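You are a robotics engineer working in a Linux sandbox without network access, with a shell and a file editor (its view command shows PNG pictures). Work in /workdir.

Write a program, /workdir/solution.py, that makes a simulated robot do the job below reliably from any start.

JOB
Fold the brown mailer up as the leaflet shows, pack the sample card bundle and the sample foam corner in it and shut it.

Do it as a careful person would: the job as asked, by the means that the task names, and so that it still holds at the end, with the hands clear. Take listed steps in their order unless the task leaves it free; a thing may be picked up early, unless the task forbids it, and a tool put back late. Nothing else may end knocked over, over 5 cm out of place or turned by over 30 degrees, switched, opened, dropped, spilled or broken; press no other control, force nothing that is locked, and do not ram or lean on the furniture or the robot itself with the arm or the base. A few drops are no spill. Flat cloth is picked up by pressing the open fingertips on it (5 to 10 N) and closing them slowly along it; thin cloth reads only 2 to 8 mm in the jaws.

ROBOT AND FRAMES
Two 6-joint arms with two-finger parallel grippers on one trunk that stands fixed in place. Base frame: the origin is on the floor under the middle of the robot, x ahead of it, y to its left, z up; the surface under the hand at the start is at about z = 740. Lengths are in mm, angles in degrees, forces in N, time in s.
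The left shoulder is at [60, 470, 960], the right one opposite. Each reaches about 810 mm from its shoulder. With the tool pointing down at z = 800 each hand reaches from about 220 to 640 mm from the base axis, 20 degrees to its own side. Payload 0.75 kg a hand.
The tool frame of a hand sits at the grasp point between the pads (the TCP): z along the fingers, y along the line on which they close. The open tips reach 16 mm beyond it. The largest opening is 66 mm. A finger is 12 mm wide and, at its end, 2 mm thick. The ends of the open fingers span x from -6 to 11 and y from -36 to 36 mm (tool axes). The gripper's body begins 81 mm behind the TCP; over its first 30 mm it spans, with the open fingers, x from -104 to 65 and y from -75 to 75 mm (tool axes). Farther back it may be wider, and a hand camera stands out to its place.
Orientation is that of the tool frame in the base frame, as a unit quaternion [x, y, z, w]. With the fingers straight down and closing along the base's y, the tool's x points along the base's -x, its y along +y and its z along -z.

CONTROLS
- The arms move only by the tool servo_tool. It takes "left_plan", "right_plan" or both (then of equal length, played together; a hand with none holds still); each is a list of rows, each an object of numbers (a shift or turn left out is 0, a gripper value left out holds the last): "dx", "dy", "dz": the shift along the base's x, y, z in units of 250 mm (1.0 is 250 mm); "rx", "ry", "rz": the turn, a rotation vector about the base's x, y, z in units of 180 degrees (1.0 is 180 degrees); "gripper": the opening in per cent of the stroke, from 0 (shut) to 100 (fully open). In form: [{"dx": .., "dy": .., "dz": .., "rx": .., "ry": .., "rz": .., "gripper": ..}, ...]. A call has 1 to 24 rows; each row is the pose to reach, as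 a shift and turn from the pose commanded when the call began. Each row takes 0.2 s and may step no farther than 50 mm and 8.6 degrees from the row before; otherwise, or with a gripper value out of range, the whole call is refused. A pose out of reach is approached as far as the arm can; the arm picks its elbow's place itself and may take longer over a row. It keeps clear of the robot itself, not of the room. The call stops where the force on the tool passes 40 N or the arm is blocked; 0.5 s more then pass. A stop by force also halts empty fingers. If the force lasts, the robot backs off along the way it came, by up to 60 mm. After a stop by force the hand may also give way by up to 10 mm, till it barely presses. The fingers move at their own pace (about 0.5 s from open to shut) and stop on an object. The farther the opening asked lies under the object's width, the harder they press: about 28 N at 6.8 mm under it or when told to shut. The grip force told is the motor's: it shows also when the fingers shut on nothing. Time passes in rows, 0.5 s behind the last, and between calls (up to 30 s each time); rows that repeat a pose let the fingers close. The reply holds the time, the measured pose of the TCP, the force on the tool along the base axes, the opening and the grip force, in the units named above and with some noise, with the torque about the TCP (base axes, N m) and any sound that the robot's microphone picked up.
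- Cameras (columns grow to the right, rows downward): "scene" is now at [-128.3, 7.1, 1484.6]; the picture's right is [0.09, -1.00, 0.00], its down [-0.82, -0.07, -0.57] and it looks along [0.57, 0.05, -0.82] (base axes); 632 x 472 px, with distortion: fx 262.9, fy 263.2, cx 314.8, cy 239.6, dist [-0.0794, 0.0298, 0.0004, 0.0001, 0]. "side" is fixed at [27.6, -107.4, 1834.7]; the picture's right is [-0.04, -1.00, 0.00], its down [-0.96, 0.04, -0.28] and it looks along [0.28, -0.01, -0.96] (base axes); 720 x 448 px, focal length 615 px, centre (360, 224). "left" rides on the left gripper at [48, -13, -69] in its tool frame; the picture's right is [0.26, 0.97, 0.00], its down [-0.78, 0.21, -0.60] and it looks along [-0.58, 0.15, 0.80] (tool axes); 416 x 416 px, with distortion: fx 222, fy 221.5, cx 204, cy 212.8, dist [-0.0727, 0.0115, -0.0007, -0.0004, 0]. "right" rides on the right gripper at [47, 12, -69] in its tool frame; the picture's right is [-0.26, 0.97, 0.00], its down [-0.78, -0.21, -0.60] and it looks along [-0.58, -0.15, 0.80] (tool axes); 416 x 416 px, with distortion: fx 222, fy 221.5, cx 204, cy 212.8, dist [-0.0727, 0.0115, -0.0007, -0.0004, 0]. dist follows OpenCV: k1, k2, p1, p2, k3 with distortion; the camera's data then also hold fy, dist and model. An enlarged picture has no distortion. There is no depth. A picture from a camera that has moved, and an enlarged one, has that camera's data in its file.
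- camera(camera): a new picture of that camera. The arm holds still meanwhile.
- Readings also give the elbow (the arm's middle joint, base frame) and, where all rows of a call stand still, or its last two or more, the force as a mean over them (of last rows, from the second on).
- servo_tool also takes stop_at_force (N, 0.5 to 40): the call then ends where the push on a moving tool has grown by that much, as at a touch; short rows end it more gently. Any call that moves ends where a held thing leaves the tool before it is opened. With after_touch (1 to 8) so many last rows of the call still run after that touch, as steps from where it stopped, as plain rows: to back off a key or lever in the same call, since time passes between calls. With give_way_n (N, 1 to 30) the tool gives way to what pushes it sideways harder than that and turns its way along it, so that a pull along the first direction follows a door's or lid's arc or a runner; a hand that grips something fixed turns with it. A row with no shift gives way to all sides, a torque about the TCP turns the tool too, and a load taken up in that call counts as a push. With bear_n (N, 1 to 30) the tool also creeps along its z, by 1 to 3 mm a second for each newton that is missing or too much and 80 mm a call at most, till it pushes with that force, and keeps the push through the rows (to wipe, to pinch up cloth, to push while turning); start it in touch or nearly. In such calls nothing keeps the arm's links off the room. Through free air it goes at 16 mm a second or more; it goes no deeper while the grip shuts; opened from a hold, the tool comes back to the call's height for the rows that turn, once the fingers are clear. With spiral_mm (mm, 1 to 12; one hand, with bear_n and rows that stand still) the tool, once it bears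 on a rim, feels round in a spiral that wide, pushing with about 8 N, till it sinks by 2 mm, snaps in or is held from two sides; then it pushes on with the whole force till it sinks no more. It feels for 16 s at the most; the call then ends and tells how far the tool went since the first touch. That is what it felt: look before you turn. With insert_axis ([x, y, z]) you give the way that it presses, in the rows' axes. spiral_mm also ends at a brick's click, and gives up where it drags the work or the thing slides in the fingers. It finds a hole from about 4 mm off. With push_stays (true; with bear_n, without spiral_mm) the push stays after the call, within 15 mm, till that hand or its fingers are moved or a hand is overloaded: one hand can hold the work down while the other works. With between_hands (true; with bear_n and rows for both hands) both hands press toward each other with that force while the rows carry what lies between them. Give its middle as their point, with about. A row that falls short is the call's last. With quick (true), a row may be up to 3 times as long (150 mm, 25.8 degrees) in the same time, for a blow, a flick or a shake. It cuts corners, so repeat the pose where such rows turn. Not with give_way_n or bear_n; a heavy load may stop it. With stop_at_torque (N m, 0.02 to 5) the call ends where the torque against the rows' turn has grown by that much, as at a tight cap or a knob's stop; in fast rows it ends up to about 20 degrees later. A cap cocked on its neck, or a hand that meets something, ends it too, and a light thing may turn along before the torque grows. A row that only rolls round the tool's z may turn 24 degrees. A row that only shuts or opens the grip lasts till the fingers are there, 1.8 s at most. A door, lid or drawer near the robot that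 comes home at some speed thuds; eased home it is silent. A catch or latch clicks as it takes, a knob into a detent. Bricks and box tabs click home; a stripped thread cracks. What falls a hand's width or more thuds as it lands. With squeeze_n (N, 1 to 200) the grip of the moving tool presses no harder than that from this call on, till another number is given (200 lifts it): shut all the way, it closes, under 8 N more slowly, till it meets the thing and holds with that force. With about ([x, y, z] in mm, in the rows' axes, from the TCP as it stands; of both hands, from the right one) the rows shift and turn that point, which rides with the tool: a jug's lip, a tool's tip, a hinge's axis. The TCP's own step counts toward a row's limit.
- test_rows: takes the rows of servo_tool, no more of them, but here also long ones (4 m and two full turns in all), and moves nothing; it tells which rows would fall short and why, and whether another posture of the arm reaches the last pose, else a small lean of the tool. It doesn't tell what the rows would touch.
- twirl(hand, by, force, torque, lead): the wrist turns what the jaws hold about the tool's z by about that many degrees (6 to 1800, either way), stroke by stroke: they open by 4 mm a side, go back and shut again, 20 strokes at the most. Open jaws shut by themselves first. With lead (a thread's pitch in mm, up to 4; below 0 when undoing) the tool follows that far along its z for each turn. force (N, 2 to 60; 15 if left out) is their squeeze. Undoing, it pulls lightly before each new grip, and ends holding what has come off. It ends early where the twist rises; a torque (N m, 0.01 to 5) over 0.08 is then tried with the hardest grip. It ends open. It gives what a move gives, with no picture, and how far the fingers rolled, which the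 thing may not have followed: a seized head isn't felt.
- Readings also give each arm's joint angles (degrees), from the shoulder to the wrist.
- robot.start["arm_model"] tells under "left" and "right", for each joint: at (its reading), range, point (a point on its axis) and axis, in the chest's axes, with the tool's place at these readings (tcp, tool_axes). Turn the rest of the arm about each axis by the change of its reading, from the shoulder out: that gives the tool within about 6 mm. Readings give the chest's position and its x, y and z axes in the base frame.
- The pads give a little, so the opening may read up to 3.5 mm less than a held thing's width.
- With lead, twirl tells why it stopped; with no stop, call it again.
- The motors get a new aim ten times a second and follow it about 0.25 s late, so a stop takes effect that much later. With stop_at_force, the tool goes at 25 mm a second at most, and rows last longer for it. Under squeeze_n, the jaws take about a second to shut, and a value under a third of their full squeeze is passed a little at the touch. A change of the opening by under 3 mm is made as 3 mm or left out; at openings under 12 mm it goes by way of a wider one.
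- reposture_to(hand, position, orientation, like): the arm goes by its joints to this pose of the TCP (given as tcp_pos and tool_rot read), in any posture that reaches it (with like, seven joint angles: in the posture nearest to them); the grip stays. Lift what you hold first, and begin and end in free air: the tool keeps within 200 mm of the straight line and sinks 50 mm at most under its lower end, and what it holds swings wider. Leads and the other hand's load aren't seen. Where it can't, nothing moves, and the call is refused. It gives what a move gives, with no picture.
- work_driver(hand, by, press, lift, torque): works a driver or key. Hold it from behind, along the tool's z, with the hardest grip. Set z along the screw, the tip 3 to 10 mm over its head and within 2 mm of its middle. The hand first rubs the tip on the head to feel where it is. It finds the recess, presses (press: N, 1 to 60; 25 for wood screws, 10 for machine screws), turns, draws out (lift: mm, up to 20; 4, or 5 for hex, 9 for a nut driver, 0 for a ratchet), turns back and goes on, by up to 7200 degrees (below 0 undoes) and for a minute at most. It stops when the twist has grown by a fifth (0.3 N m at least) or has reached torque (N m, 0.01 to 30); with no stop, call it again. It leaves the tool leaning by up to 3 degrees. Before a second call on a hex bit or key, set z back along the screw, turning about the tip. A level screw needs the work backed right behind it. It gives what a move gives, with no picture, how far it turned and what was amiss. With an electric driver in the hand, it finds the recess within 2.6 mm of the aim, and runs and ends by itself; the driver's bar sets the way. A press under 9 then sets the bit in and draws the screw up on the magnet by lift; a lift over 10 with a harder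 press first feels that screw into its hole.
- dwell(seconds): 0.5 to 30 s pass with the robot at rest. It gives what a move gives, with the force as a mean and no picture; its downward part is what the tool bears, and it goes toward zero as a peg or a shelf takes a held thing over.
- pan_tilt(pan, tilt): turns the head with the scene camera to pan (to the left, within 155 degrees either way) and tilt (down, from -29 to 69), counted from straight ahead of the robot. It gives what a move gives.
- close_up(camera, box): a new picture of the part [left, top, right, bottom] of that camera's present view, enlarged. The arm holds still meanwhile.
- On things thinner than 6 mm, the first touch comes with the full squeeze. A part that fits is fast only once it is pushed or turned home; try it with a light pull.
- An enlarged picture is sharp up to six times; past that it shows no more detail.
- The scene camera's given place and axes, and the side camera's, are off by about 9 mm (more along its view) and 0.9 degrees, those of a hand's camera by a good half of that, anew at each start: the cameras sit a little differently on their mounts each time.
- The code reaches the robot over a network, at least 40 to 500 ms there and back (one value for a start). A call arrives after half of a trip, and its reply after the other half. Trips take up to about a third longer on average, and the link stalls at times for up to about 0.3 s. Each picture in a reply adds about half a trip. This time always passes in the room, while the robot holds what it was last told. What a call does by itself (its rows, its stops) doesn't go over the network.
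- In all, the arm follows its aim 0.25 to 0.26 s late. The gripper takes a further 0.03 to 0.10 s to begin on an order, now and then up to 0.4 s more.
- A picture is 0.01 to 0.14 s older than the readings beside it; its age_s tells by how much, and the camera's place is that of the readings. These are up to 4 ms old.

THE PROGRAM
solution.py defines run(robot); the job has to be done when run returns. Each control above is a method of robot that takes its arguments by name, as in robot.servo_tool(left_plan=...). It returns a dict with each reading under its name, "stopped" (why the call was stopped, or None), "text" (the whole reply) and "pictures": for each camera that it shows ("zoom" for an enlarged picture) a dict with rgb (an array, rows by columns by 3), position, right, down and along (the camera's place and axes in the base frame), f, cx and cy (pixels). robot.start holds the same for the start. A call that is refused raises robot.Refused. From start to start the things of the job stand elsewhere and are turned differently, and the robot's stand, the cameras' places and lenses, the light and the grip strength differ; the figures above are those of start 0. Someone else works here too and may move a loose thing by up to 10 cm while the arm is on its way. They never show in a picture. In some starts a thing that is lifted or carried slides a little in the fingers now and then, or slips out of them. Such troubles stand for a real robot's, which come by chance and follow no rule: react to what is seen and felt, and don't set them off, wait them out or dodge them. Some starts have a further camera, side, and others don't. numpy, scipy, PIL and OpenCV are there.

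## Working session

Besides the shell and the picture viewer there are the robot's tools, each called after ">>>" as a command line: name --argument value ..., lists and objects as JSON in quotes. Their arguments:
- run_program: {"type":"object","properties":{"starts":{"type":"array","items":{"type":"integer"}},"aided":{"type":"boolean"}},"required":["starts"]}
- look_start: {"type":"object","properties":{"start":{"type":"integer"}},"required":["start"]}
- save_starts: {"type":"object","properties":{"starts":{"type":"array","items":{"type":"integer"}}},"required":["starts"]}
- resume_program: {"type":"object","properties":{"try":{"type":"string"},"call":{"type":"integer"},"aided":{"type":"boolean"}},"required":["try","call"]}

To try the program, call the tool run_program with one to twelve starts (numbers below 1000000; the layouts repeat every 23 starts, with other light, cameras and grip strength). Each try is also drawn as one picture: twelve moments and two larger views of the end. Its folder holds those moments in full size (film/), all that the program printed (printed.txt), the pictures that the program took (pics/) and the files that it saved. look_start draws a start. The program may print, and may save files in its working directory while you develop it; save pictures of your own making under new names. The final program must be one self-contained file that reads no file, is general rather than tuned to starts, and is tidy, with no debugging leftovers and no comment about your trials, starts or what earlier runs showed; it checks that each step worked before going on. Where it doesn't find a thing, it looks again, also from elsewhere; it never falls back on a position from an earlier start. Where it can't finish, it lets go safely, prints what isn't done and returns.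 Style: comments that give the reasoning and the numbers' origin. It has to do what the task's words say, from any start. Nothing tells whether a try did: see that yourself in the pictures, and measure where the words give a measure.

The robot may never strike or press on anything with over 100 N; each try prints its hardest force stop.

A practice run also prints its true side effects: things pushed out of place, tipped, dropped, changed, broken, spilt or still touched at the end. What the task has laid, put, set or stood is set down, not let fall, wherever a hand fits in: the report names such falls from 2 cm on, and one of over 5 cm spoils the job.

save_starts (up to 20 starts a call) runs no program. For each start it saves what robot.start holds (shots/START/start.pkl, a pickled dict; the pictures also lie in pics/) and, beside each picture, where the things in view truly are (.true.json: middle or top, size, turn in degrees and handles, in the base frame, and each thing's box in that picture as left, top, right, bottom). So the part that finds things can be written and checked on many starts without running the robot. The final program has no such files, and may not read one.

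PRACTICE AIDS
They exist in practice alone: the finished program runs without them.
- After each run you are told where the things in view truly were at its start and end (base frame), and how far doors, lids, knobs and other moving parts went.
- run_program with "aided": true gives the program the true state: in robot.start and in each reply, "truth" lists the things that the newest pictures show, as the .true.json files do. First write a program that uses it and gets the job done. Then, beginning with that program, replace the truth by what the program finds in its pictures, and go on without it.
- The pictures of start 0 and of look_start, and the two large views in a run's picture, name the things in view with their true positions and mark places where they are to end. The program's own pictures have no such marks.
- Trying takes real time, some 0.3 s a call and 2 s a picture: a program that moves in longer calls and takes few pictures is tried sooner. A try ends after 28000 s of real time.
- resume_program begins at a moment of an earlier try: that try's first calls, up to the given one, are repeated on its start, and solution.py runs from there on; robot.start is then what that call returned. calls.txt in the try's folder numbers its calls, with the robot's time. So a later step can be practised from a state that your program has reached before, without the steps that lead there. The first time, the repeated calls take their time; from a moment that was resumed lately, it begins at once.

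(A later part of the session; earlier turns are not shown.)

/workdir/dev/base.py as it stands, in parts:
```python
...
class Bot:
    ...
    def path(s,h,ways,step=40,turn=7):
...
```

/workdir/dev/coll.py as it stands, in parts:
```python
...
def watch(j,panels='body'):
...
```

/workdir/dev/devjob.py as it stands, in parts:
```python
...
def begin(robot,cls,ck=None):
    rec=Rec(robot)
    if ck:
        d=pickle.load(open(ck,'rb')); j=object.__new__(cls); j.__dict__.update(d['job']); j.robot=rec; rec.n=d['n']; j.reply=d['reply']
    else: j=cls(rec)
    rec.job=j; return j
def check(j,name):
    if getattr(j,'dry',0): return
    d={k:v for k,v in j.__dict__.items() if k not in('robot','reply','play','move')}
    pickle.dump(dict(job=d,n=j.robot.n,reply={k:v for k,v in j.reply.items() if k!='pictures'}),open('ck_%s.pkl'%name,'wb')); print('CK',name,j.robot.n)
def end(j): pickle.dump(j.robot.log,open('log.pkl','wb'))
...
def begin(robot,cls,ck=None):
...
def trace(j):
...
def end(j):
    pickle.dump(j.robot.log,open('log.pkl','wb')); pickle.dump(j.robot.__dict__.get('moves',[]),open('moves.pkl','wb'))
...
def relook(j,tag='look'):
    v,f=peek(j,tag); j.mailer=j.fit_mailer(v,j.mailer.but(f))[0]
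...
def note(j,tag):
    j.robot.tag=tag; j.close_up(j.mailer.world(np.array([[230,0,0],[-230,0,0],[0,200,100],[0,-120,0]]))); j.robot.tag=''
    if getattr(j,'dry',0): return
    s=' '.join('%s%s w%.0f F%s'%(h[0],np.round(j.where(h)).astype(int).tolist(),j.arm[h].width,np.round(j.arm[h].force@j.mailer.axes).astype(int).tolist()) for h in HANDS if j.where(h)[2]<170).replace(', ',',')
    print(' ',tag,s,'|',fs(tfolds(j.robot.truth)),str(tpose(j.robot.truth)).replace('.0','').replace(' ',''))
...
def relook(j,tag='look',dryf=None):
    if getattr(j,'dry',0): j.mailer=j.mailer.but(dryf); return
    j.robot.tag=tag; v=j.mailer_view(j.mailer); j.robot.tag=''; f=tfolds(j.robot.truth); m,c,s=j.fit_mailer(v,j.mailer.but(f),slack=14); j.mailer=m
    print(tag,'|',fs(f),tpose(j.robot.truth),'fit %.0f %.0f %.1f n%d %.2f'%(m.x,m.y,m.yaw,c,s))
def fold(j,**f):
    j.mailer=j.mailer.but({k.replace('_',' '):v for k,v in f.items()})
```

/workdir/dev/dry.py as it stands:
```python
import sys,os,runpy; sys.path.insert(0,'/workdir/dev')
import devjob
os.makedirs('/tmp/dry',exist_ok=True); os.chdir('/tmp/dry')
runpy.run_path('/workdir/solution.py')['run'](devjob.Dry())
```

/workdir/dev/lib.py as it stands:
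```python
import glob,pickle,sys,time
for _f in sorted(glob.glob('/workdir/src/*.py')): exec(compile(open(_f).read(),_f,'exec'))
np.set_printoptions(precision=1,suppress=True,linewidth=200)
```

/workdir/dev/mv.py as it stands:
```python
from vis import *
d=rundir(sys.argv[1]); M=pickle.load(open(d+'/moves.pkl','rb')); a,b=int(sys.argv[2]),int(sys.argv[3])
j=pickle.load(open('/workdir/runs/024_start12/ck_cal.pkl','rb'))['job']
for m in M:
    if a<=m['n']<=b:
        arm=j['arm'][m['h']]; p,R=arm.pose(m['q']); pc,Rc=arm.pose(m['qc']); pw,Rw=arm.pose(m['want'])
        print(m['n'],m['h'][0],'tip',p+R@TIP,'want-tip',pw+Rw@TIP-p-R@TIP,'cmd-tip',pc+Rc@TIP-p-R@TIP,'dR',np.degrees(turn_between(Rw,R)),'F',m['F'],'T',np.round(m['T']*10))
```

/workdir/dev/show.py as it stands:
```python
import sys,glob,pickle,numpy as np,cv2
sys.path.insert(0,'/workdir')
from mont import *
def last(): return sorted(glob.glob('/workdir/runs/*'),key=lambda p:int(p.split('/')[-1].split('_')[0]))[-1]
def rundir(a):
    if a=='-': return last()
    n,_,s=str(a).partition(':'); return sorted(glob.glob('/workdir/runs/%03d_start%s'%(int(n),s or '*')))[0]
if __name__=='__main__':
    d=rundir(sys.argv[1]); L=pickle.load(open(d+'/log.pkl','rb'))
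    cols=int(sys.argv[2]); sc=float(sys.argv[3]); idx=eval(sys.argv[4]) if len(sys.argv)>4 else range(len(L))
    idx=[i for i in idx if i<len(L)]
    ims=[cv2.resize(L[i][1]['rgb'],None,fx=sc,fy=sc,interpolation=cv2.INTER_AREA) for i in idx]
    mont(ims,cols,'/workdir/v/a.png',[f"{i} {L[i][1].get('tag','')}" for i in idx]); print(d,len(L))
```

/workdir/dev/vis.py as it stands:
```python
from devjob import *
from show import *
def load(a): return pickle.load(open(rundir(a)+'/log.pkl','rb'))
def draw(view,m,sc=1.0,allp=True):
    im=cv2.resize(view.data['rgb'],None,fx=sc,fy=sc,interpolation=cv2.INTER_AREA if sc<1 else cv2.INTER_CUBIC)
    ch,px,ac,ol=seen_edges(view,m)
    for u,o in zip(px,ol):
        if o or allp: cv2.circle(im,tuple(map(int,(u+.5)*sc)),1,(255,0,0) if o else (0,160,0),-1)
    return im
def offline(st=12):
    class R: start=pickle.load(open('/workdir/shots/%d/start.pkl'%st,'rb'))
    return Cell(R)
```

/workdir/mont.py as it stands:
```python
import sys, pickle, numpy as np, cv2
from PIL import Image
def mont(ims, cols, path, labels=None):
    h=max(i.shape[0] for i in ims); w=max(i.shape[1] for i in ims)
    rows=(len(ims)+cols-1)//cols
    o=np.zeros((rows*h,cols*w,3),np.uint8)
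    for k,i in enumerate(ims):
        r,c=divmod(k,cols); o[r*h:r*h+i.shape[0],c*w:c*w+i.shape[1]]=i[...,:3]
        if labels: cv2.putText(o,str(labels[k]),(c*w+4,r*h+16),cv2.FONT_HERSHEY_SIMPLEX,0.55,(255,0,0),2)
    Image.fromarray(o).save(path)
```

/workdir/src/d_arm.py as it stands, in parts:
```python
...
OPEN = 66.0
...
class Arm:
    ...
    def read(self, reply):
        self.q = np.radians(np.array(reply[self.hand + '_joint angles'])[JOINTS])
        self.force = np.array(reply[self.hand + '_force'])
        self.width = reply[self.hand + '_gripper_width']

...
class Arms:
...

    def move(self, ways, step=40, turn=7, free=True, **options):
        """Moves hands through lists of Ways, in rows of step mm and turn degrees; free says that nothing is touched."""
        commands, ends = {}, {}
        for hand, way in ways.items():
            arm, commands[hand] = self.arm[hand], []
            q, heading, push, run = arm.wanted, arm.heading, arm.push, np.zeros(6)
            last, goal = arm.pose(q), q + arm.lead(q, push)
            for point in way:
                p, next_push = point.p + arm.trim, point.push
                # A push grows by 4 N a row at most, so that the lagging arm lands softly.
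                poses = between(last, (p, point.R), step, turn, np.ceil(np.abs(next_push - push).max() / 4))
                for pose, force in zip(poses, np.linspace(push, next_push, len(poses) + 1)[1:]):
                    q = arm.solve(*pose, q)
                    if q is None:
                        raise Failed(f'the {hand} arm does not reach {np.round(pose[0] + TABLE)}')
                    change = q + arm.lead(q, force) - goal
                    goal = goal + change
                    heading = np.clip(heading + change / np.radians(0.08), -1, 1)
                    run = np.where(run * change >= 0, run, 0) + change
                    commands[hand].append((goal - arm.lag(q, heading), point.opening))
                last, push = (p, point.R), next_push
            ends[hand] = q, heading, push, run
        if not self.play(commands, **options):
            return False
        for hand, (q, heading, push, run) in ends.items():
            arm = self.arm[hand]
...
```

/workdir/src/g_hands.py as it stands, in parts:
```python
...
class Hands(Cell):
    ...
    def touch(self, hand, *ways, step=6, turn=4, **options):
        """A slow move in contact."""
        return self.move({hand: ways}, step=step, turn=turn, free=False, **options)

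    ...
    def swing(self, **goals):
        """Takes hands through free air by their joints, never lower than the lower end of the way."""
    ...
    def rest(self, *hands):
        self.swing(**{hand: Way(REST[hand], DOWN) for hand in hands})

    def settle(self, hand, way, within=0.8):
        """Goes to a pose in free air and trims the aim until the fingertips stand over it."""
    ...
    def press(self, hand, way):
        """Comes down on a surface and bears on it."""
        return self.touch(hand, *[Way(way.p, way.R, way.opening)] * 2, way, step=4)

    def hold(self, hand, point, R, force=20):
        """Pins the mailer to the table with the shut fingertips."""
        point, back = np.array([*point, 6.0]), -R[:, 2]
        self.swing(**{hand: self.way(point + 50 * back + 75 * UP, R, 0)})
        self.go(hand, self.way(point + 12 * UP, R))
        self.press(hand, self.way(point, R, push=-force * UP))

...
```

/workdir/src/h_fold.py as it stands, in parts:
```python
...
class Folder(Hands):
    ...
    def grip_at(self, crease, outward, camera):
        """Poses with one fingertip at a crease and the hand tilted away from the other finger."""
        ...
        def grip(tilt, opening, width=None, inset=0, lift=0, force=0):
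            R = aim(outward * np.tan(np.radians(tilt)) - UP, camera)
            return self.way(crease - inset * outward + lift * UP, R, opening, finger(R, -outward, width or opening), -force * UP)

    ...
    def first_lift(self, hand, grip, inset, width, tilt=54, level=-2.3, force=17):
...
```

View /workdir/v/a.png

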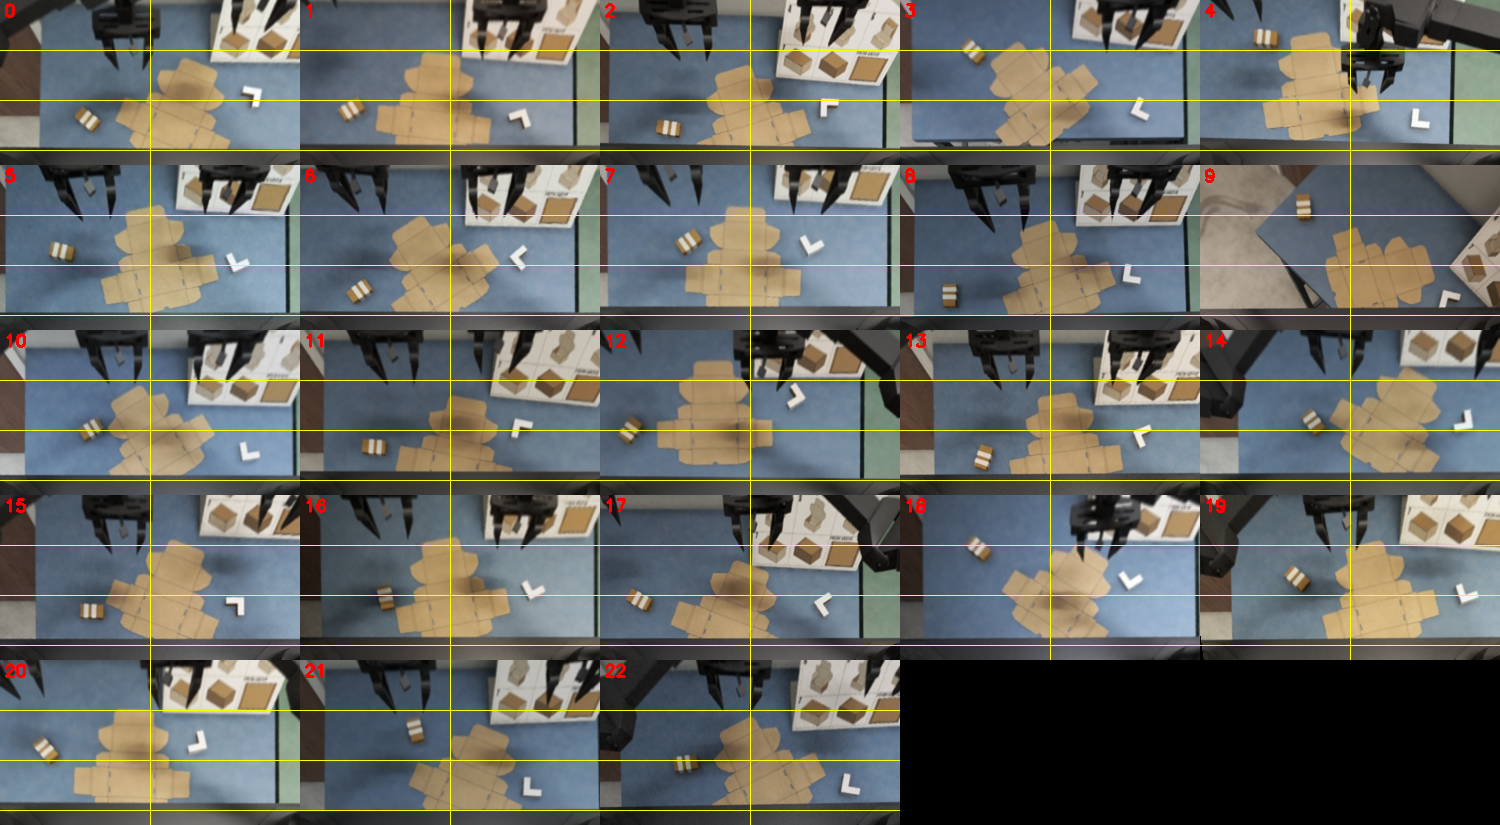

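```bash
cd /workdir && cat > solution.py <<'E'
import sys; sys.path.insert(0,'/workdir/dev')
from devjob import *
from coll import *
def run(robot):
    j=begin(robot,Folder,'/workdir/runs/024_start12/ck_cal.pkl')
    for a in j.arm.values(): a.trim=np.zeros(3)
    try:
        trace(j); watch(j); h='left'; s=-1
        j.first_lift(h,j.grip_at((-163.1,0),(-1,0),[0,-1,0]),1,56.5); fold(j,left_inner=24)
        j.first_lift(h,j.grip_at((163.1,0),(1,0),[0,-1,0]),1,56.5); fold(j,right_inner=24)
        j.first_lift(h,j.grip_at((-30,-56.6),(0,-1),[s,0,0]),5,50.5)
        j.rest(h); relook(j,dryf=dict(front=19)); check(j,'lifts')
        j.first_lift(h,j.grip_at((-103,57),(0,1),[s,0,0]),2,51)
        j.rest(h); relook(j,dryf=dict(back=17)); check(j,'backlift')
    finally: end(j)
E
python3 dev/dry.py
```

```text
Traceback (most recent call last):
  File "/workdir/dev/dry.py", line 4, in <module>
    runpy.run_path('/workdir/solution.py')['run'](devjob.Dry())
    ~~~~~~~~~~~~~~~~~~~~~~~~~~~~~~~~~~~~~~~~~~~~~^^^^^^^^^^^^^^
  File "/workdir/solution.py", line 10, in run
    j.first_lift(h,j.grip_at((163.1,0),(1,0),[0,-1,0]),1,56.5); fold(j,right_inner=24)
    ~~~~~~~~~~~~^^^^^^^^^^^^^^^^^^^^^^^^^^^^^^^^^^^^^^^^^^^^^^
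  File "/workdir/src/h_fold.py", line 62, in first_lift
    self.swing(**{hand: grip(level, OPEN, inset=inset, lift=110)})
    ~~~~~~~~~~^^^^^^^^^^^^^^^^^^^^^^^^^^^^^^^^^^^^^^^^^^^^^^^^^^^^
  File "/workdir/src/g_hands.py", line 39, in swing
    raise Failed(f'the {hand} arm does not reach {np.round(goal.p + TABLE)}')
lib.Failed: the left arm does not reach [398. -66. 869.]
```

```bash
cd /workdir && sed -i '/(163.1,0),(1,0)/d' solution.py && python3 dev/dry.py
```

```text
(no output)
```

>>> resume_program --try "024_start12" --call 48 --aided true

```text
start 12: the program ran to its end; ended at 151 s after 44 calls; force stops 0; side effects: none; picture: runs/042_start12/film.png
truly, at the start (base frame, mm): brown mailer middle [387.0, 130.0, 741.0], turned -88.0 degrees; sample card bundle middle [391.0, 453.0, 748.0], turned 55.0 degrees; brown mailer inside top [391.0, 130.0, 743.0], turned -88.0 degrees; sample foam corner middle [531.0, -172.0, 748.0], turned 33.0 degrees; brown mailer right wall top middle [391.0, -30.0, 741.0], turned to 0.0 degrees (shut 90.0, open 0.0); brown mailer right inner wall middle [392.0, -64.0, 741.0], turned to 0.0 degrees (shut 90.0, open 0.0); brown mailer right outer wall middle [391.0, 5.0, 741.0], turned to -0.0 degrees (shut 90.0, open 0.0); brown mailer right front ear middle [304.0, 13.0, 741.0], turned to -0.0 degrees (shut 90.0, open 0.0); brown mailer right back ear middle [477.0, 18.0, 741.0], turned to 0.0 degrees (shut 90.0, open 0.0); brown mailer front wall middle [300.0, 128.0, 741.0], turned to 0.0 degrees (shut 90.0, open 0.0); brown mailer back wall middle [475.0, 132.0, 741.0], turned to -0.0 degrees (shut 90.0, open 0.0); brown mailer left wall top middle [383.0, 290.0, 741.0], turned to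 0.0 degrees (shut 90.0, open 0.0); brown mailer left outer wall middle [384.0, 255.0, 741.0], turned to -0.0 degrees (shut 90.0, open 0.0); brown mailer left inner wall middle [382.0, 324.0, 741.0], turned to 0.0 degrees (shut 90.0, open 0.0); brown mailer left front ear middle [298.0, 243.0, 741.0], turned to -0.0 degrees (shut 90.0, open 0.0); brown mailer right lid wing middle [565.0, 30.0, 741.0], turned to 0.0 degrees (shut 90.0, open 0.0)
truly, at the end (base frame, mm): brown mailer middle [387.0, 131.0, 742.0], turned -87.0 degrees; sample card bundle middle [391.0, 453.0, 748.0], turned 55.0 degrees; brown mailer inside top [391.0, 131.0, 743.0], turned -87.0 degrees; sample foam corner middle [531.0, -172.0, 748.0], turned 33.0 degrees; brown mailer left inner wall middle [378.0, 322.0, 755.0], turned to 25.2 degrees (shut 90.0, open 0.0); brown mailer left wall top middle [379.0, 290.0, 742.0], turned to 0.0 degrees (shut 90.0, open 0.0); brown mailer left front ear middle [297.0, 241.0, 754.0], turned to 0.0 degrees (shut 90.0, open 0.0); brown mailer left outer wall middle [381.0, 256.0, 742.0], turned to 0.1 degrees (shut 90.0, open 0.0); brown mailer left back ear middle [468.0, 250.0, 742.0], turned to -0.0 degrees (shut 90.0, open 0.0); brown mailer front wall middle [302.0, 126.0, 754.0], turned to 23.9 degrees (shut 90.0, open 0.0); brown mailer left lid wing middle [556.0, 245.0, 742.0], turned to 0.6 degrees (shut 90.0, open 0.0); brown mailer back wall middle [475.0, 135.0, 742.0], turned to 0.0 degrees (shut 90.0, open 0.0); brown mailer right inner wall middle [397.0, -63.0, 742.0], turned to 0.0 degrees (shut 90.0, open 0.0); brown mailer lid middle [562.0, 140.0, 742.0], turned to -0.0 degrees (shut 90.0, open 0.0); brown mailer right front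 ear middle [309.0, 12.0, 754.0], turned to 0.0 degrees (shut 90.0, open 0.0); brown mailer right wall top middle [396.0, -29.0, 742.0], turned to 0.0 degrees (shut 90.0, open 0.0)
truly, parts that move: brown mailer right wall top turns from 90 (shut) to 0 (open) degrees: 0 at the start, 0 to 0 on the way, 0 at the end; brown mailer right inner wall turns from 90 (shut) to 0 (open) degrees: 0 at the start, 0 to 0 on the way, 0 at the end; brown mailer right outer wall turns from 90 (shut) to 0 (open) degrees: -0 at the start, -0 to 0.1 on the way, 0 at the end; brown mailer right front ear turns from 90 (shut) to 0 (open) degrees: -0 at the start, -0 to -0 on the way, 0 at the end; brown mailer right back ear turns from 90 (shut) to 0 (open) degrees: 0 at the start, 0 to 0 on the way, 0 at the end; brown mailer front wall turns from 90 (shut) to 0 (open) degrees: 0 at the start, 0 to 56.5 on the way, 23.9 at the end; brown mailer back wall turns from 90 (shut) to 0 (open) degrees: -0 at the start, -0.1 to 0.5 on the way, 0 at the end; brown mailer left wall top turns from 90 (shut) to 0 (open) degrees: 0 at the start, -0.5 to 0.1 on the way, 0 at the end
  bitten 13 T[-0.63, -0.07, -0.14] l[-194,2,2] w61 F[-4,-3,21] |  [387,131,-88,0]
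  tilted 10 l[-181,3,29] w58 F[-1,-1,24] | li=56 [387,131,-88,0]
  bitten 25 T[0.16, -0.81, 0.26] l[-31,-87,3] w58 F[-5,-6,25] | li=25 [388,131,-88,0]
  tilted 24 l[-30,-72,31] w58 F[-7,-4,29] | front=56 li=25 [388,131,-88,0]
look | front=24 li=25 [388.0, 131.0, -88.0, 0] fit 392 130 -88.7 n293 0.85
CK lifts 76
  bitten 9 T[-0.06, 0.4, -0.02] l[-106,88,3] w54 F[2,6,12] | front=24 li=25 [389,130,-88,0]
  tilted 0 l[-106,73,23] w48 F[0,-3,23] | front=24 li=25 [389,130,-87,0]
look | front=24 li=25 [387.0, 131.0, -87.0, 0] fit 391 130 -87.3 n288 0.84
CK backlift 92
```

```bash
cd /workdir && python3 dev/mv.py 42 76 90; python3 dev/show.py 42 2 1.0 "[5,6]"
```

```text
77 l tip [476.6 234.1 110.5] want-tip [1.2 1.  2.2] cmd-tip [ 3.9 -4.7  8.1] dR [0.  0.3 0.1] F [-2.1  1.5 -0.4] T [0. 0. 0.]
78 l tip [475.8 233.4  14.6] want-tip [2.  1.7 0.1] cmd-tip [ 1.5 -1.9  2. ] dR [ 0.1  0.3 -0.2] F [0.4 0.1 0.9] T [-0. -0. -0.]
79 l tip [478.1 236.5  13. ] want-tip [1.6 0.2 1.7] cmd-tip [ 8.1 -0.9  7.2] dR [ 0.1  0.5 -0.3] F [-2.7  1.4  0. ] T [-0.  0.  1.]
80 l tip [477.5 234.   12.5] want-tip [1.9 1.3 2.2] cmd-tip [ 5.7 -4.5  7.7] dR [0.1 0.4 0.4] F [-1.9  1.3  0.2] T [ 0.  0. -0.]
81 l tip [477.5 234.   12.5] want-tip [2.2 2.4 2.2] cmd-tip [6.9 1.  9.3] dR [0.1 0.4 0.4] F [-0.1 -0.7  0.4] T [-0.  0.  0.]
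82 l tip [478.5 237.3   1.9] want-tip [1.5 0.2 0.8] cmd-tip [ -9.4   8.6 -18.6] dR [-0.2  0.3 -0.1] F [-2.4 -0.5 23.5] T [ 0. -0.  0.]
83 l tip [477.4 238.2   2.7] want-tip [-1.9 -0.8  0.2] cmd-tip [-9.8 -0.1 -6. ] dR [-0.2  0.   0.6] F [ 5.8 -1.8 12.2] T [-1.  4. -0.]
85 l tip [462.7 237.9  23.4] want-tip [ 2.3 -0.8  1.2] cmd-tip [-12.7   7.1 -20.9] dR [ 0.1  0.5 -0.3] F [-3.2 -0.3 22.6] T [2. 2. 1.]
87 l tip [470.7 236.4  15.1] want-tip [2.1 1.  0.5] cmd-tip [ -5.8   9.6 -16.5] dR [ 0.6 -0.1 -1. ] F [-5.3  2.5 23.3] T [ 1.  5. -2.]
88 l tip [475.8 237.8  18.3] want-tip [ 1.6 -0.3  0.7] cmd-tip [1.8 2.4 1.2] dR [ 0.1  0.3 -0.2] F [-0.1 -0.7  6.1] T [-0.  1.  1.]
89 l tip [476.9 238.4  23.6] want-tip [ 0.5 -0.9  0.4] cmd-tip [10.2 -4.9 17.5] dR [ 0.1  0.2 -0.1] F [ 1.2  0.5 -1.5] T [0. 0. 0.]
90 l tip [479.  237.7 127.2] want-tip [-0.6 -0.2  1.9] cmd-tip [ 6.5 -2.6 19.7] dR [-0.1 -0.   0.2] F [-0.3 -1.1 -0.7] T [-0. -0.  0.]
/workdir/runs/042_start12 8
```

View /workdir/v/a.png

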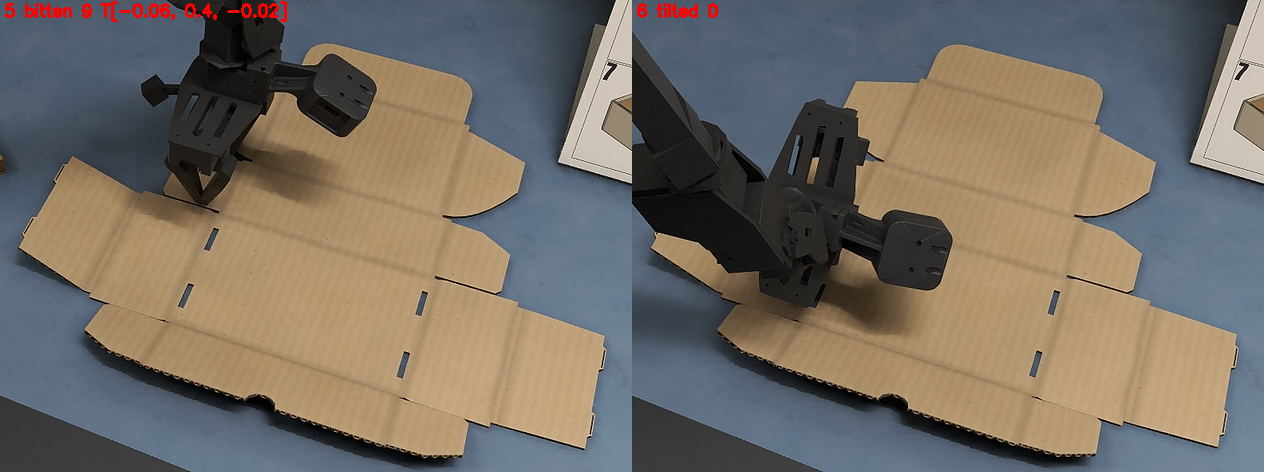

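```bash
cd /workdir && python3 - <<'E'
import re
p='src/h_fold.py'; t=open(p).read()
t=t.replace("R = aim(outward * np.tan(np.radians(tilt)) - UP, camera)","R = rot(np.cross(outward, UP), tilt) @ aim(-UP, camera)")
open(p,'w').write(t)
E
cat > solution.py <<'E'
import sys; sys.path.insert(0,'/workdir/dev')
from devjob import *
from coll import *
def run(robot):
    j=begin(robot,Folder,'/workdir/runs/042_start12/ck_lifts.pkl')
    try:
        trace(j); watch(j); h='left'; s=-1
        j.first_lift(h,j.grip_at((-84,56.6),(0,1),[s,-0.32,0]),1,54)
        j.rest(h); relook(j,dryf=dict(back=17)); check(j,'backlift')
        if j.mailer.folds['back']<8: return
        j.hold('right',(150,-25),aim([-0.8,0.15,-1],[0,1,0])); j.note('held'); check(j,'held')
        def at(p,b=(-0.62,0.33,0.71)): return j.way(p,aim(-np.array(b),[-1,-1,0]),0)
        j.swing(left=at((-185,175,110))); j.go(h,at((-160,165,30)),at((-142,162,8)))
        j.touch(h,at((-124,160,7)),at((-117,152,40))); j.note('up')
        j.touch(h,at((-98,135,44))); j.note('in')
        j.touch(h,at((-75,110,44),(-0.55,0.45,0.71))); j.note('in2')
        def arc(a,b,r=52): return at((-72,56.6+r*np.cos(np.radians(a)),1.5+r*np.sin(np.radians(a))),b)
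        j.touch(h,arc(55,(-0.5,0.5,0.7)),arc(70,(-0.45,0.55,0.7)),arc(85,(-0.45,0.55,0.7))); j.note('85'); check(j,'b85')
        j.touch(h,*[arc(a,(-0.45,0.5,0.75)) for a in (100,115,130)]); j.note('130')
        j.touch(h,*[arc(a,(-0.4,0.35,0.85)) for a in (145,160)]); j.note('160')
        j.touch(h,*[arc(a,(-0.4,0.35,0.85)) for a in (166,)]); j.note('166')
        j.touch(h,*[arc(a,(-0.45,0.5,0.75)) for a in (140,110,80,65)],step=12); j.go(h,at((-200,130,110))); j.rest(h); relook(j,dryf=dict(back=90)); check(j,'back')
    finally: end(j)
E
python3 dev/dry.py
```

```text
Traceback (most recent call last):
  File "/workdir/dev/dry.py", line 4, in <module>
    runpy.run_path('/workdir/solution.py')['run'](devjob.Dry())
    ~~~~~~~~~~~~~~~~~~~~~~~~~~~~~~~~~~~~~~~~~~~~~^^^^^^^^^^^^^^
  File "/workdir/solution.py", line 11, in run
    j.hold('right',(150,-25),aim([-0.8,0.15,-1],[0,1,0])); j.note('held'); check(j,'held')
    ~~~~~~^^^^^^^^^^^^^^^^^^^^^^^^^^^^^^^^^^^^^^^^^^^^^^^
  File "/workdir/src/g_hands.py", line 74, in hold
    self.swing(**{hand: self.way(point + 50 * back + 75 * UP, R, 0)})
    ~~~~~~~~~~^^^^^^^^^^^^^^^^^^^^^^^^^^^^^^^^^^^^^^^^^^^^^^^^^^^^^^^
  File "/workdir/src/g_hands.py", line 39, in swing
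    raise Failed(f'the {hand} arm does not reach {np.round(goal.p + TABLE)}')
lib.Failed: the right arm does not reach [362. -61. 872.]
```

```bash
cd /workdir && sed -i 's/aim(\[-0.8,0.15,-1\],\[0,1,0\])/aim([-0.8,0.15,-1],[0,-1,0])/' solution.py && python3 dev/dry.py
```

```text
   ! run:13 go:22 l lim=5(j1);
```

>>> resume_program --try "042_start12" --call 76 --aided true

```text
start 12: the program ran to its end; ended at 151 s after 16 calls; force stops 0; side effects: none; picture: runs/043_start12/film.png
truly, at the start (base frame, mm): brown mailer middle [387.0, 130.0, 741.0], turned -88.0 degrees; sample card bundle middle [391.0, 453.0, 748.0], turned 55.0 degrees; brown mailer inside top [391.0, 130.0, 743.0], turned -88.0 degrees; sample foam corner middle [531.0, -172.0, 748.0], turned 33.0 degrees; brown mailer right wall top middle [391.0, -30.0, 741.0], turned to 0.0 degrees (shut 90.0, open 0.0); brown mailer right inner wall middle [392.0, -64.0, 741.0], turned to 0.0 degrees (shut 90.0, open 0.0); brown mailer right outer wall middle [391.0, 5.0, 741.0], turned to -0.0 degrees (shut 90.0, open 0.0); brown mailer right front ear middle [304.0, 13.0, 741.0], turned to -0.0 degrees (shut 90.0, open 0.0); brown mailer right back ear middle [477.0, 18.0, 741.0], turned to 0.0 degrees (shut 90.0, open 0.0); brown mailer front wall middle [300.0, 128.0, 741.0], turned to 0.0 degrees (shut 90.0, open 0.0); brown mailer back wall middle [475.0, 132.0, 741.0], turned to -0.0 degrees (shut 90.0, open 0.0); brown mailer left wall top middle [383.0, 290.0, 741.0], turned to 0.0 degrees (shut 90.0, open 0.0); brown mailer left outer wall middle [384.0, 255.0, 741.0], turned to -0.0 degrees (shut 90.0, open 0.0); brown mailer left inner wall middle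 [382.0, 324.0, 741.0], turned to 0.0 degrees (shut 90.0, open 0.0); brown mailer left front ear middle [298.0, 243.0, 741.0], turned to -0.0 degrees (shut 90.0, open 0.0); brown mailer right lid wing middle [565.0, 30.0, 741.0], turned to 0.0 degrees (shut 90.0, open 0.0)
truly, at the end (base frame, mm): brown mailer middle [390.0, 128.0, 742.0], turned -86.0 degrees; sample card bundle middle [391.0, 453.0, 748.0], turned 55.0 degrees; brown mailer inside top [394.0, 128.0, 743.0], turned -86.0 degrees; sample foam corner middle [531.0, -172.0, 748.0], turned 33.0 degrees; brown mailer left inner wall middle [375.0, 318.0, 755.0], turned to 25.2 degrees (shut 90.0, open 0.0); brown mailer left wall top middle [377.0, 287.0, 742.0], turned to -0.3 degrees (shut 90.0, open 0.0); brown mailer left front ear middle [297.0, 236.0, 754.0], turned to 0.0 degrees (shut 90.0, open 0.0); brown mailer left outer wall middle [380.0, 252.0, 742.0], turned to 0.3 degrees (shut 90.0, open 0.0); brown mailer left back ear middle [467.0, 249.0, 742.0], turned to 0.0 degrees (shut 90.0, open 0.0); brown mailer front wall middle [305.0, 121.0, 754.0], turned to 23.8 degrees (shut 90.0, open 0.0); brown mailer left lid wing middle [556.0, 246.0, 742.0], turned to 1.3 degrees (shut 90.0, open 0.0); brown mailer back wall middle [477.0, 134.0, 741.0], turned to -0.0 degrees (shut 90.0, open 0.0); brown mailer right inner wall middle [404.0, -66.0, 742.0], turned to -0.0 degrees (shut 90.0, open 0.0); brown mailer lid middle [564.0, 141.0, 742.0], turned to 0.0 degrees (shut 90.0, open 0.0); brown mailer right wall top middle [402.0, -32.0, 742.0], turned to -0.1 degrees (shut 90.0, open 0.0); brown mailer right front ear middle [315.0, 7.0, 754.0], turned to -0.1 degrees (shut 90.0, open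 0.0)
truly, parts that move: brown mailer right wall top turns from 90 (shut) to 0 (open) degrees: 0 at the start, -0.1 to 0 on the way, -0.1 at the end; brown mailer right inner wall turns from 90 (shut) to 0 (open) degrees: 0 at the start, 0 to 0 on the way, -0 at the end; brown mailer right outer wall turns from 90 (shut) to 0 (open) degrees: -0 at the start, -0 to 0.1 on the way, 0.1 at the end; brown mailer right front ear turns from 90 (shut) to 0 (open) degrees: -0 at the start, -0.1 to -0 on the way, -0.1 at the end; brown mailer right back ear turns from 90 (shut) to 0 (open) degrees: 0 at the start, 0 to 0.1 on the way, 0 at the end; brown mailer front wall turns from 90 (shut) to 0 (open) degrees: 0 at the start, 0 to 56.5 on the way, 23.8 at the end; brown mailer back wall turns from 90 (shut) to 0 (open) degrees: -0 at the start, -0.1 to 0.1 on the way, -0 at the end; brown mailer left wall top turns from 90 (shut) to 0 (open) degrees: 0 at the start, -0.5 to 0.1 on the way, -0.3 at the end
  bitten 9 T[-0.16, 0.37, -0.09] l[-96,87,3] w57 F[0,6,12] | front=24 lbe=2 li=25 [388,129,-87,0]
   ! first_lift:67 touch:26 l table=11(rail);
  tilted 0 l[-94,72,25] w52 F[-2,-2,24] | front=24 li=25 [388,129,-86,0]
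look | front=24 li=25 [390.0, 128.0, -86.0, 0] fit 394 127 -85.8 n288 0.85
CK backlift 92
```

```bash
cd /workdir && python3 - <<'E'
p='src/d_arm.py'; t=open(p).read()
t=t.replace("def move(self, ways, step=40, turn=7, free=True, **options):","def move(self, ways, step=40, turn=7, free=True, steady=False, **options):")
t=t.replace("heading = np.clip(heading + change / np.radians(0.08), -1, 1)","heading = heading if steady else np.clip(heading + change / np.radians(0.08), -1, 1)")
open(p,'w').write(t)
E
cat > solution.py <<'E'
import sys; sys.path.insert(0,'/workdir/dev')
from devjob import *
from coll import *
def ear_lift(self,hand,X,Y,width,level,force=18,tilt=54):
    grip=self.grip_at((X,Y),(0,1),[-1,0,0])
    self.swing(**{hand: grip(level, OPEN, lift=60)})
    self.settle(hand, grip(level, OPEN, lift=12))
    self.press(hand, grip(level, OPEN, force=force))
    self.note('down T%s' % (self.reply[hand + '_wrist_torque']))
    self.touch(hand, *[grip(level, w, force=force) for w in (width,width)],steady=True)
    self.note('bitten %.0f T%s' % (self.reply[hand + '_grip_force'], self.reply[hand + '_wrist_torque']))
    self.touch(hand, grip(20, width, force=force), turn=4); self.note('20 %.0f' % self.reply[hand + '_grip_force'])
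    if self.touch(hand, grip(tilt, width-3, force=force), turn=4):
        self.note('tilted %.0f' % self.reply[hand + '_grip_force'])
        self.touch(hand, grip(tilt / 2, width, force=force), turn=5)
    self.touch(hand, grip(tilt / 2, OPEN, inset=1, force=12))
    self.touch(hand, grip(tilt / 2, OPEN, inset=1, lift=5))
    self.go(hand, grip(tilt / 2, OPEN, lift=110))
def run(robot):
    j=begin(robot,Folder,'/workdir/runs/042_start12/ck_lifts.pkl')
    try:
        trace(j); h='left'; s=-1
        for Y,w,lev in ((52.5,59,-2.3),(53.5,57.5,-1.5),(52,58,-3)):
            ear_lift(j,h,-101,Y,w,lev)
            j.rest(h); relook(j,dryf=dict(back=17)); check(j,'backlift')
            if j.mailer.folds['back']>8: break
        else: return
        j.hold('right',(150,-25),aim([-0.8,0.15,-1],[0,-1,0])); j.note('held'); check(j,'held')
        def at(p,b=(-0.62,0.33,0.71)): return j.way(p,aim(-np.array(b),[-1,-1,0]),0)
        j.swing(left=at((-185,175,110))); j.go(h,at((-160,165,30)),at((-142,162,8)))
        j.touch(h,at((-124,160,7)),at((-117,152,40))); j.note('up')
        j.touch(h,at((-98,135,44))); j.note('in')
        j.touch(h,at((-75,110,44),(-0.55,0.45,0.71))); j.note('in2')
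        def arc(a,b,r=52): return at((-72,56.6+r*np.cos(np.radians(a)),1.5+r*np.sin(np.radians(a))),b)
        j.touch(h,arc(55,(-0.5,0.5,0.7)),arc(70,(-0.45,0.55,0.7)),arc(85,(-0.45,0.55,0.7))); j.note('85'); check(j,'b85')
        j.touch(h,*[arc(a,(-0.45,0.5,0.75)) for a in (100,115,130)]); j.note('130')
        j.touch(h,*[arc(a,(-0.4,0.35,0.85)) for a in (145,160)]); j.note('160')
        j.touch(h,*[arc(a,(-0.4,0.35,0.85)) for a in (166,)]); j.note('166')
        j.touch(h,*[arc(a,(-0.45,0.5,0.75)) for a in (140,110,80,65)],step=12); j.go(h,at((-200,130,110))); j.rest(h); relook(j,dryf=dict(back=90)); check(j,'back')
    finally: end(j)
E
python3 dev/dry.py
```

```text
(no output)
```

>>> resume_program --try "042_start12" --call 76 --aided true

```text
start 12: the program ran to its end; ended at 207 s after 50 calls; force stops 0; side effects: none; picture: runs/044_start12/film.png
truly, at the start (base frame, mm): brown mailer middle [387.0, 130.0, 741.0], turned -88.0 degrees; sample card bundle middle [391.0, 453.0, 748.0], turned 55.0 degrees; brown mailer inside top [391.0, 130.0, 743.0], turned -88.0 degrees; sample foam corner middle [531.0, -172.0, 748.0], turned 33.0 degrees; brown mailer right wall top middle [391.0, -30.0, 741.0], turned to 0.0 degrees (shut 90.0, open 0.0); brown mailer right inner wall middle [392.0, -64.0, 741.0], turned to 0.0 degrees (shut 90.0, open 0.0); brown mailer right outer wall middle [391.0, 5.0, 741.0], turned to -0.0 degrees (shut 90.0, open 0.0); brown mailer right front ear middle [304.0, 13.0, 741.0], turned to -0.0 degrees (shut 90.0, open 0.0); brown mailer right back ear middle [477.0, 18.0, 741.0], turned to 0.0 degrees (shut 90.0, open 0.0); brown mailer front wall middle [300.0, 128.0, 741.0], turned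 to 0.0 degrees (shut 90.0, open 0.0); brown mailer back wall middle [475.0, 132.0, 741.0], turned to -0.0 degrees (shut 90.0, open 0.0); brown mailer left wall top middle [383.0, 290.0, 741.0], turned to 0.0 degrees (shut 90.0, open 0.0); brown mailer left outer wall middle [384.0, 255.0, 741.0], turned to -0.0 degrees (shut 90.0, open 0.0); brown mailer left inner wall middle [382.0, 324.0, 741.0], turned to 0.0 degrees (shut 90.0, open 0.0); brown mailer left front ear middle [298.0, 243.0, 741.0], turned to -0.0 degrees (shut 90.0, open 0.0); brown mailer right lid wing middle [565.0, 30.0, 741.0], turned to 0.0 degrees (shut 90.0, open 0.0)
truly, at the end (base frame, mm): brown mailer middle [382.0, 135.0, 742.0], turned -87.0 degrees; sample card bundle middle [391.0, 453.0, 748.0], turned 55.0 degrees; brown mailer inside top [386.0, 135.0, 743.0], turned -87.0 degrees; sample foam corner middle [531.0, -172.0, 748.0], turned 33.0 degrees; brown mailer left inner wall middle [373.0, 326.0, 755.0], turned to 25.0 degrees (shut 90.0, open 0.0); brown mailer left wall top middle [375.0, 295.0, 742.0], turned to 0.6 degrees (shut 90.0, open 0.0); brown mailer left front ear middle [293.0, 246.0, 754.0], turned to 0.0 degrees (shut 90.0, open 0.0); brown mailer left outer wall middle [376.0, 260.0, 742.0], turned to -0.0 degrees (shut 90.0, open 0.0); brown mailer left back ear middle [463.0, 254.0, 742.0], turned to 0.6 degrees (shut 90.0, open 0.0); brown mailer front wall middle [297.0, 131.0, 754.0], turned to 23.9 degrees (shut 90.0, open 0.0); brown mailer left lid wing middle [552.0, 249.0, 742.0], turned to 1.1 degrees (shut 90.0, open 0.0); brown mailer back wall middle [470.0, 139.0, 742.0], turned to 0.3 degrees (shut 90.0, open 0.0); brown mailer right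 inner wall middle [391.0, -59.0, 742.0], turned to -0.0 degrees (shut 90.0, open 0.0); brown mailer lid middle [556.0, 143.0, 742.0], turned to -0.3 degrees (shut 90.0, open 0.0); brown mailer right front ear middle [304.0, 16.0, 754.0], turned to 0.0 degrees (shut 90.0, open 0.0); brown mailer right wall top middle [390.0, -25.0, 742.0], turned to -0.0 degrees (shut 90.0, open 0.0)
truly, parts that move: brown mailer right wall top turns from 90 (shut) to 0 (open) degrees: 0 at the start, 0 to 0 on the way, -0 at the end; brown mailer right inner wall turns from 90 (shut) to 0 (open) degrees: 0 at the start, 0 to 0 on the way, -0 at the end; brown mailer right outer wall turns from 90 (shut) to 0 (open) degrees: -0 at the start, -0 to 0.7 on the way, 0.1 at the end; brown mailer right front ear turns from 90 (shut) to 0 (open) degrees: -0 at the start, -0 to -0 on the way, 0 at the end; brown mailer right back ear turns from 90 (shut) to 0 (open) degrees: 0 at the start, 0 to 0 on the way, 0 at the end; brown mailer front wall turns from 90 (shut) to 0 (open) degrees: 0 at the start, 0 to 23.9 on the way, 23.9 at the end; brown mailer back wall turns from 90 (shut) to 0 (open) degrees: -0 at the start, -0.1 to 0.9 on the way, 0.3 at the end; brown mailer left wall top turns from 90 (shut) to 0 (open) degrees: 0 at the start, -0.3 to 0.6 on the way, 0.6 at the end
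  down T[0.08, 0.89, 0.0] l[-101,87,2] w66 F[3,3,27] | front=24 li=25 [388,131,-88,0]
  bitten 9 T[0.06, 0.82, -0.01] l[-101,86,2] w62 F[3,4,26] | front=24 li=25 [388,131,-88,0]
  20 0 l[-102,80,14] w58 F[2,3,15] | front=24 li=25 [389,131,-87,0]
  tilted 0 l[-102,68,26] w54 F[-1,-3,24] | front=24 li=25 [388,132,-88,0]
look | front=24 li=25 [388.0, 132.0, -88.0, 0] fit 392 132 -88.2 n283 0.82
CK backlift 93
  down T[-0.05, 0.75, 0.03] l[-101,89,3] w66 F[2,2,23] | front=24 li=25 [388,132,-88,0]
  bitten 8 T[0.0, 0.81, -0.05] l[-102,86,3] w60 F[2,4,24] | front=24 li=25 [388,133,-88,0]
  20 0 l[-103,81,13] w57 F[0,2,14] | front=24 li=25 [388,132,-87,0]
  tilted 0 l[-102,70,26] w53 F[0,-2,23] | front=24 li=25 [387,133,-88,0]
look | front=24 li=25 [386.0, 134.0, -88.0, 0] fit 390 133 -88.1 n284 0.82
CK backlift 110
  down T[0.13, -0.89, 0.19] l[-101,85,2] w66 F[-2,-3,25] | front=24 li=25 [386,134,-88,0]
  bitten 13 T[0.06, 0.69, 0.01] l[-101,86,2] w62 F[2,7,23] | front=24 li=25 [386,134,-88,0]
  20 0 l[-103,79,14] w57 F[2,4,14] | front=24 li=25 [385,134,-86,0]
  tilted 0 l[-103,68,26] w55 F[1,1,22] | front=24 li=25 [383,135,-88,0]
look | front=24 li=25 [382.0, 135.0, -87.0, 0] fit 386 134 -87.5 n285 0.83
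CK backlift 126
```

```bash
cd /workdir && python3 - <<'E'
t=open('solution.py').read()
a=t.index("        for Y,w,lev"); b=t.index("            j.rest(h); relook(j,dryf=dict(back=17))")
t=t[:a]+"        for X,Y,w,lev in ((-87,56.6,53,-1),(-40,56.6,53,0),(-87,55.5,52,-2.3),(-40,57.5,52,-1)):\n            ear_lift(j,h,X,Y,w,lev)\n"+t[b:]
t=t.replace("grip(tilt, width-3, force=force)","grip(tilt, width, force=force)")
open('solution.py','w').write(t)
E
python3 dev/dry.py
```

```text
(no output)
```

>>> resume_program --try "042_start12" --call 76 --aided true

```text
start 12: the program ran to its end; ended at 243 s after 72 calls; force stops 0; side effects: none; picture: runs/045_start12/film.png
truly, at the start (base frame, mm): brown mailer middle [387.0, 130.0, 741.0], turned -88.0 degrees; sample card bundle middle [391.0, 453.0, 748.0], turned 55.0 degrees; brown mailer inside top [391.0, 130.0, 743.0], turned -88.0 degrees; sample foam corner middle [531.0, -172.0, 748.0], turned 33.0 degrees; brown mailer right wall top middle [391.0, -30.0, 741.0], turned to 0.0 degrees (shut 90.0, open 0.0); brown mailer right inner wall middle [392.0, -64.0, 741.0], turned to 0.0 degrees (shut 90.0, open 0.0); brown mailer right outer wall middle [391.0, 5.0, 741.0], turned to -0.0 degrees (shut 90.0, open 0.0); brown mailer right front ear middle [304.0, 13.0, 741.0], turned to -0.0 degrees (shut 90.0, open 0.0); brown mailer right back ear middle [477.0, 18.0, 741.0], turned to 0.0 degrees (shut 90.0, open 0.0); brown mailer front wall middle [300.0, 128.0, 741.0], turned to 0.0 degrees (shut 90.0, open 0.0); brown mailer back wall middle [475.0, 132.0, 741.0], turned to -0.0 degrees (shut 90.0, open 0.0); brown mailer left wall top middle [383.0, 290.0, 741.0],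 turned to 0.0 degrees (shut 90.0, open 0.0); brown mailer left outer wall middle [384.0, 255.0, 741.0], turned to -0.0 degrees (shut 90.0, open 0.0); brown mailer left inner wall middle [382.0, 324.0, 741.0], turned to 0.0 degrees (shut 90.0, open 0.0); brown mailer left front ear middle [298.0, 243.0, 741.0], turned to -0.0 degrees (shut 90.0, open 0.0); brown mailer right lid wing middle [565.0, 30.0, 741.0], turned to 0.0 degrees (shut 90.0, open 0.0)
truly, at the end (base frame, mm): brown mailer middle [360.0, 137.0, 742.0], turned -85.0 degrees; sample card bundle middle [391.0, 453.0, 748.0], turned 55.0 degrees; brown mailer inside top [364.0, 138.0, 743.0], turned -85.0 degrees; sample foam corner middle [531.0, -172.0, 748.0], turned 33.0 degrees; brown mailer left inner wall middle [342.0, 328.0, 755.0], turned to 25.1 degrees (shut 90.0, open 0.0); brown mailer left wall top middle [345.0, 297.0, 742.0], turned to -0.3 degrees (shut 90.0, open 0.0); brown mailer left front ear middle [265.0, 244.0, 754.0], turned to 0.0 degrees (shut 90.0, open 0.0); brown mailer left outer wall middle [348.0, 262.0, 742.0], turned to 0.0 degrees (shut 90.0, open 0.0); brown mailer left back ear middle [435.0, 260.0, 742.0], turned to 0.1 degrees (shut 90.0, open 0.0); brown mailer front wall middle [275.0, 129.0, 754.0], turned to 23.9 degrees (shut 90.0, open 0.0); brown mailer left lid wing middle [524.0, 258.0, 742.0], turned to 0.1 degrees (shut 90.0, open 0.0); brown mailer back wall middle [447.0, 145.0, 741.0], turned to -0.0 degrees (shut 90.0, open 0.0); brown mailer lid middle [533.0, 153.0, 742.0], turned to 0.0 degrees (shut 90.0, open 0.0); brown mailer right inner wall middle [378.0, -56.0, 742.0], turned to 0.0 degrees (shut 90.0, open 0.0); brown mailer right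 front ear middle [286.0, 15.0, 754.0], turned to 0.0 degrees (shut 90.0, open 0.0); brown mailer right wall top middle [374.0, -22.0, 742.0], turned to 0.0 degrees (shut 90.0, open 0.0)
truly, parts that move: brown mailer right wall top turns from 90 (shut) to 0 (open) degrees: 0 at the start, 0 to 0 on the way, 0 at the end; brown mailer right inner wall turns from 90 (shut) to 0 (open) degrees: 0 at the start, 0 to 0 on the way, 0 at the end; brown mailer right outer wall turns from 90 (shut) to 0 (open) degrees: -0 at the start, -0 to 0.1 on the way, 0.1 at the end; brown mailer right front ear turns from 90 (shut) to 0 (open) degrees: -0 at the start, -0 to -0 on the way, 0 at the end; brown mailer right back ear turns from 90 (shut) to 0 (open) degrees: 0 at the start, 0 to 0.1 on the way, 0.1 at the end; brown mailer front wall turns from 90 (shut) to 0 (open) degrees: 0 at the start, 0 to 23.9 on the way, 23.9 at the end; brown mailer back wall turns from 90 (shut) to 0 (open) degrees: -0 at the start, -0.1 to 0.1 on the way, -0 at the end; brown mailer left wall top turns from 90 (shut) to 0 (open) degrees: 0 at the start, -0.3 to 0 on the way, -0.3 at the end
  down T[0.17, -0.8, 0.12] l[-87,92,4] w66 F[0,-1,25] | front=24 li=25 [388,131,-89,0]
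  bitten 0 T[0.07, 0.44, 0.05] l[-87,93,5] w52 F[4,10,20] | front=24 li=25 [386,131,-88,0]
  20 0 l[-91,84,13] w52 F[2,4,14] | front=24 li=25 [381,133,-87,0]
  tilted 0 l[-90,73,25] w50 F[-1,0,22] | front=24 li=25 [381,133,-87,0]
look | front=24 li=25 [380.0, 133.0, -87.0, 0] fit 384 132 -87.2 n286 0.83
CK backlift 94
  down T[0.22, -0.33, -0.02] l[-39,93,4] w66 F[-1,1,25] | front=24 li=25 [381,132,-87,0]
  bitten 0 T[0.12, 0.65, -0.13] l[-38,89,4] w52 F[1,5,25] | front=24 li=25 [382,132,-87,0]
  20 0 l[-39,85,13] w52 F[2,5,14] | front=24 li=25 [381,133,-87,0]
  tilted 0 l[-39,74,24] w50 F[0,0,22] | front=24 li=25 [381,133,-87,0]
look | front=24 li=25 [377.0, 134.0, -87.0, 0] fit 381 133 -87.0 n287 0.83
CK backlift 113
  down T[0.08, -0.82, 0.16] l[-87,91,5] w65 F[-3,-5,28] | front=24 li=25 [379,133,-87,0]
  bitten 0 T[0.03, -0.73, -0.04] l[-88,95,4] w52 F[2,3,25] | front=24 li=25 [377,133,-87,0]
  20 0 l[-90,86,13] w51 F[3,6,12] | front=24 li=25 [373,134,-86,0]
  tilted 0 l[-90,75,24] w49 F[-1,2,21] | front=24 li=25 [373,134,-86,0]
look | front=24 li=25 [372.0, 134.0, -85.0, 0] fit 376 133 -85.6 n287 0.84
CK backlift 131
  down T[0.13, -0.75, -0.06] l[-38,94,4] w66 F[2,0,24] | front=24 li=25 [372,134,-85,0]
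  bitten 0 T[0.14, 0.14, -0.12] l[-40,96,4] w52 F[6,9,20] | front=24 li=25 [368,134,-85,0]
  20 0 l[-44,87,13] w51 F[3,6,13] | front=24 li=25 [363,136,-84,0]
  tilted 0 l[-43,77,25] w49 F[0,1,22] | front=24 li=25 [363,136,-85,0]
look | front=24 li=25 [360.0, 137.0, -85.0, 0] fit 364 137 -84.9 n284 0.83
CK backlift 148
```

```bash
cd /workdir && python3 - <<'E'
t=open('solution.py').read()
t=t.replace("((-87,56.6,53,-1),(-40,56.6,53,0),(-87,55.5,52,-2.3),(-40,57.5,52,-1))","((-102,52,52,-2.6),(-108,51.5,52,-2.6),(-102,52,54,-3.2))")
t=t.replace("    self.touch(hand, grip(20, width, force=force), turn=4); self.note('20 %.0f' % self.reply[hand + '_grip_force'])\n","")
t=t.replace("grip(tilt, width, force=force), turn=4","grip(tilt, width, force=force), turn=6,step=10")
t=t.replace("    self.note('down T%s' % (self.reply[hand + '_wrist_torque']))\n","")
open('solution.py','w').write(t)
E
python3 dev/dry.py
```

```text
(no output)
```

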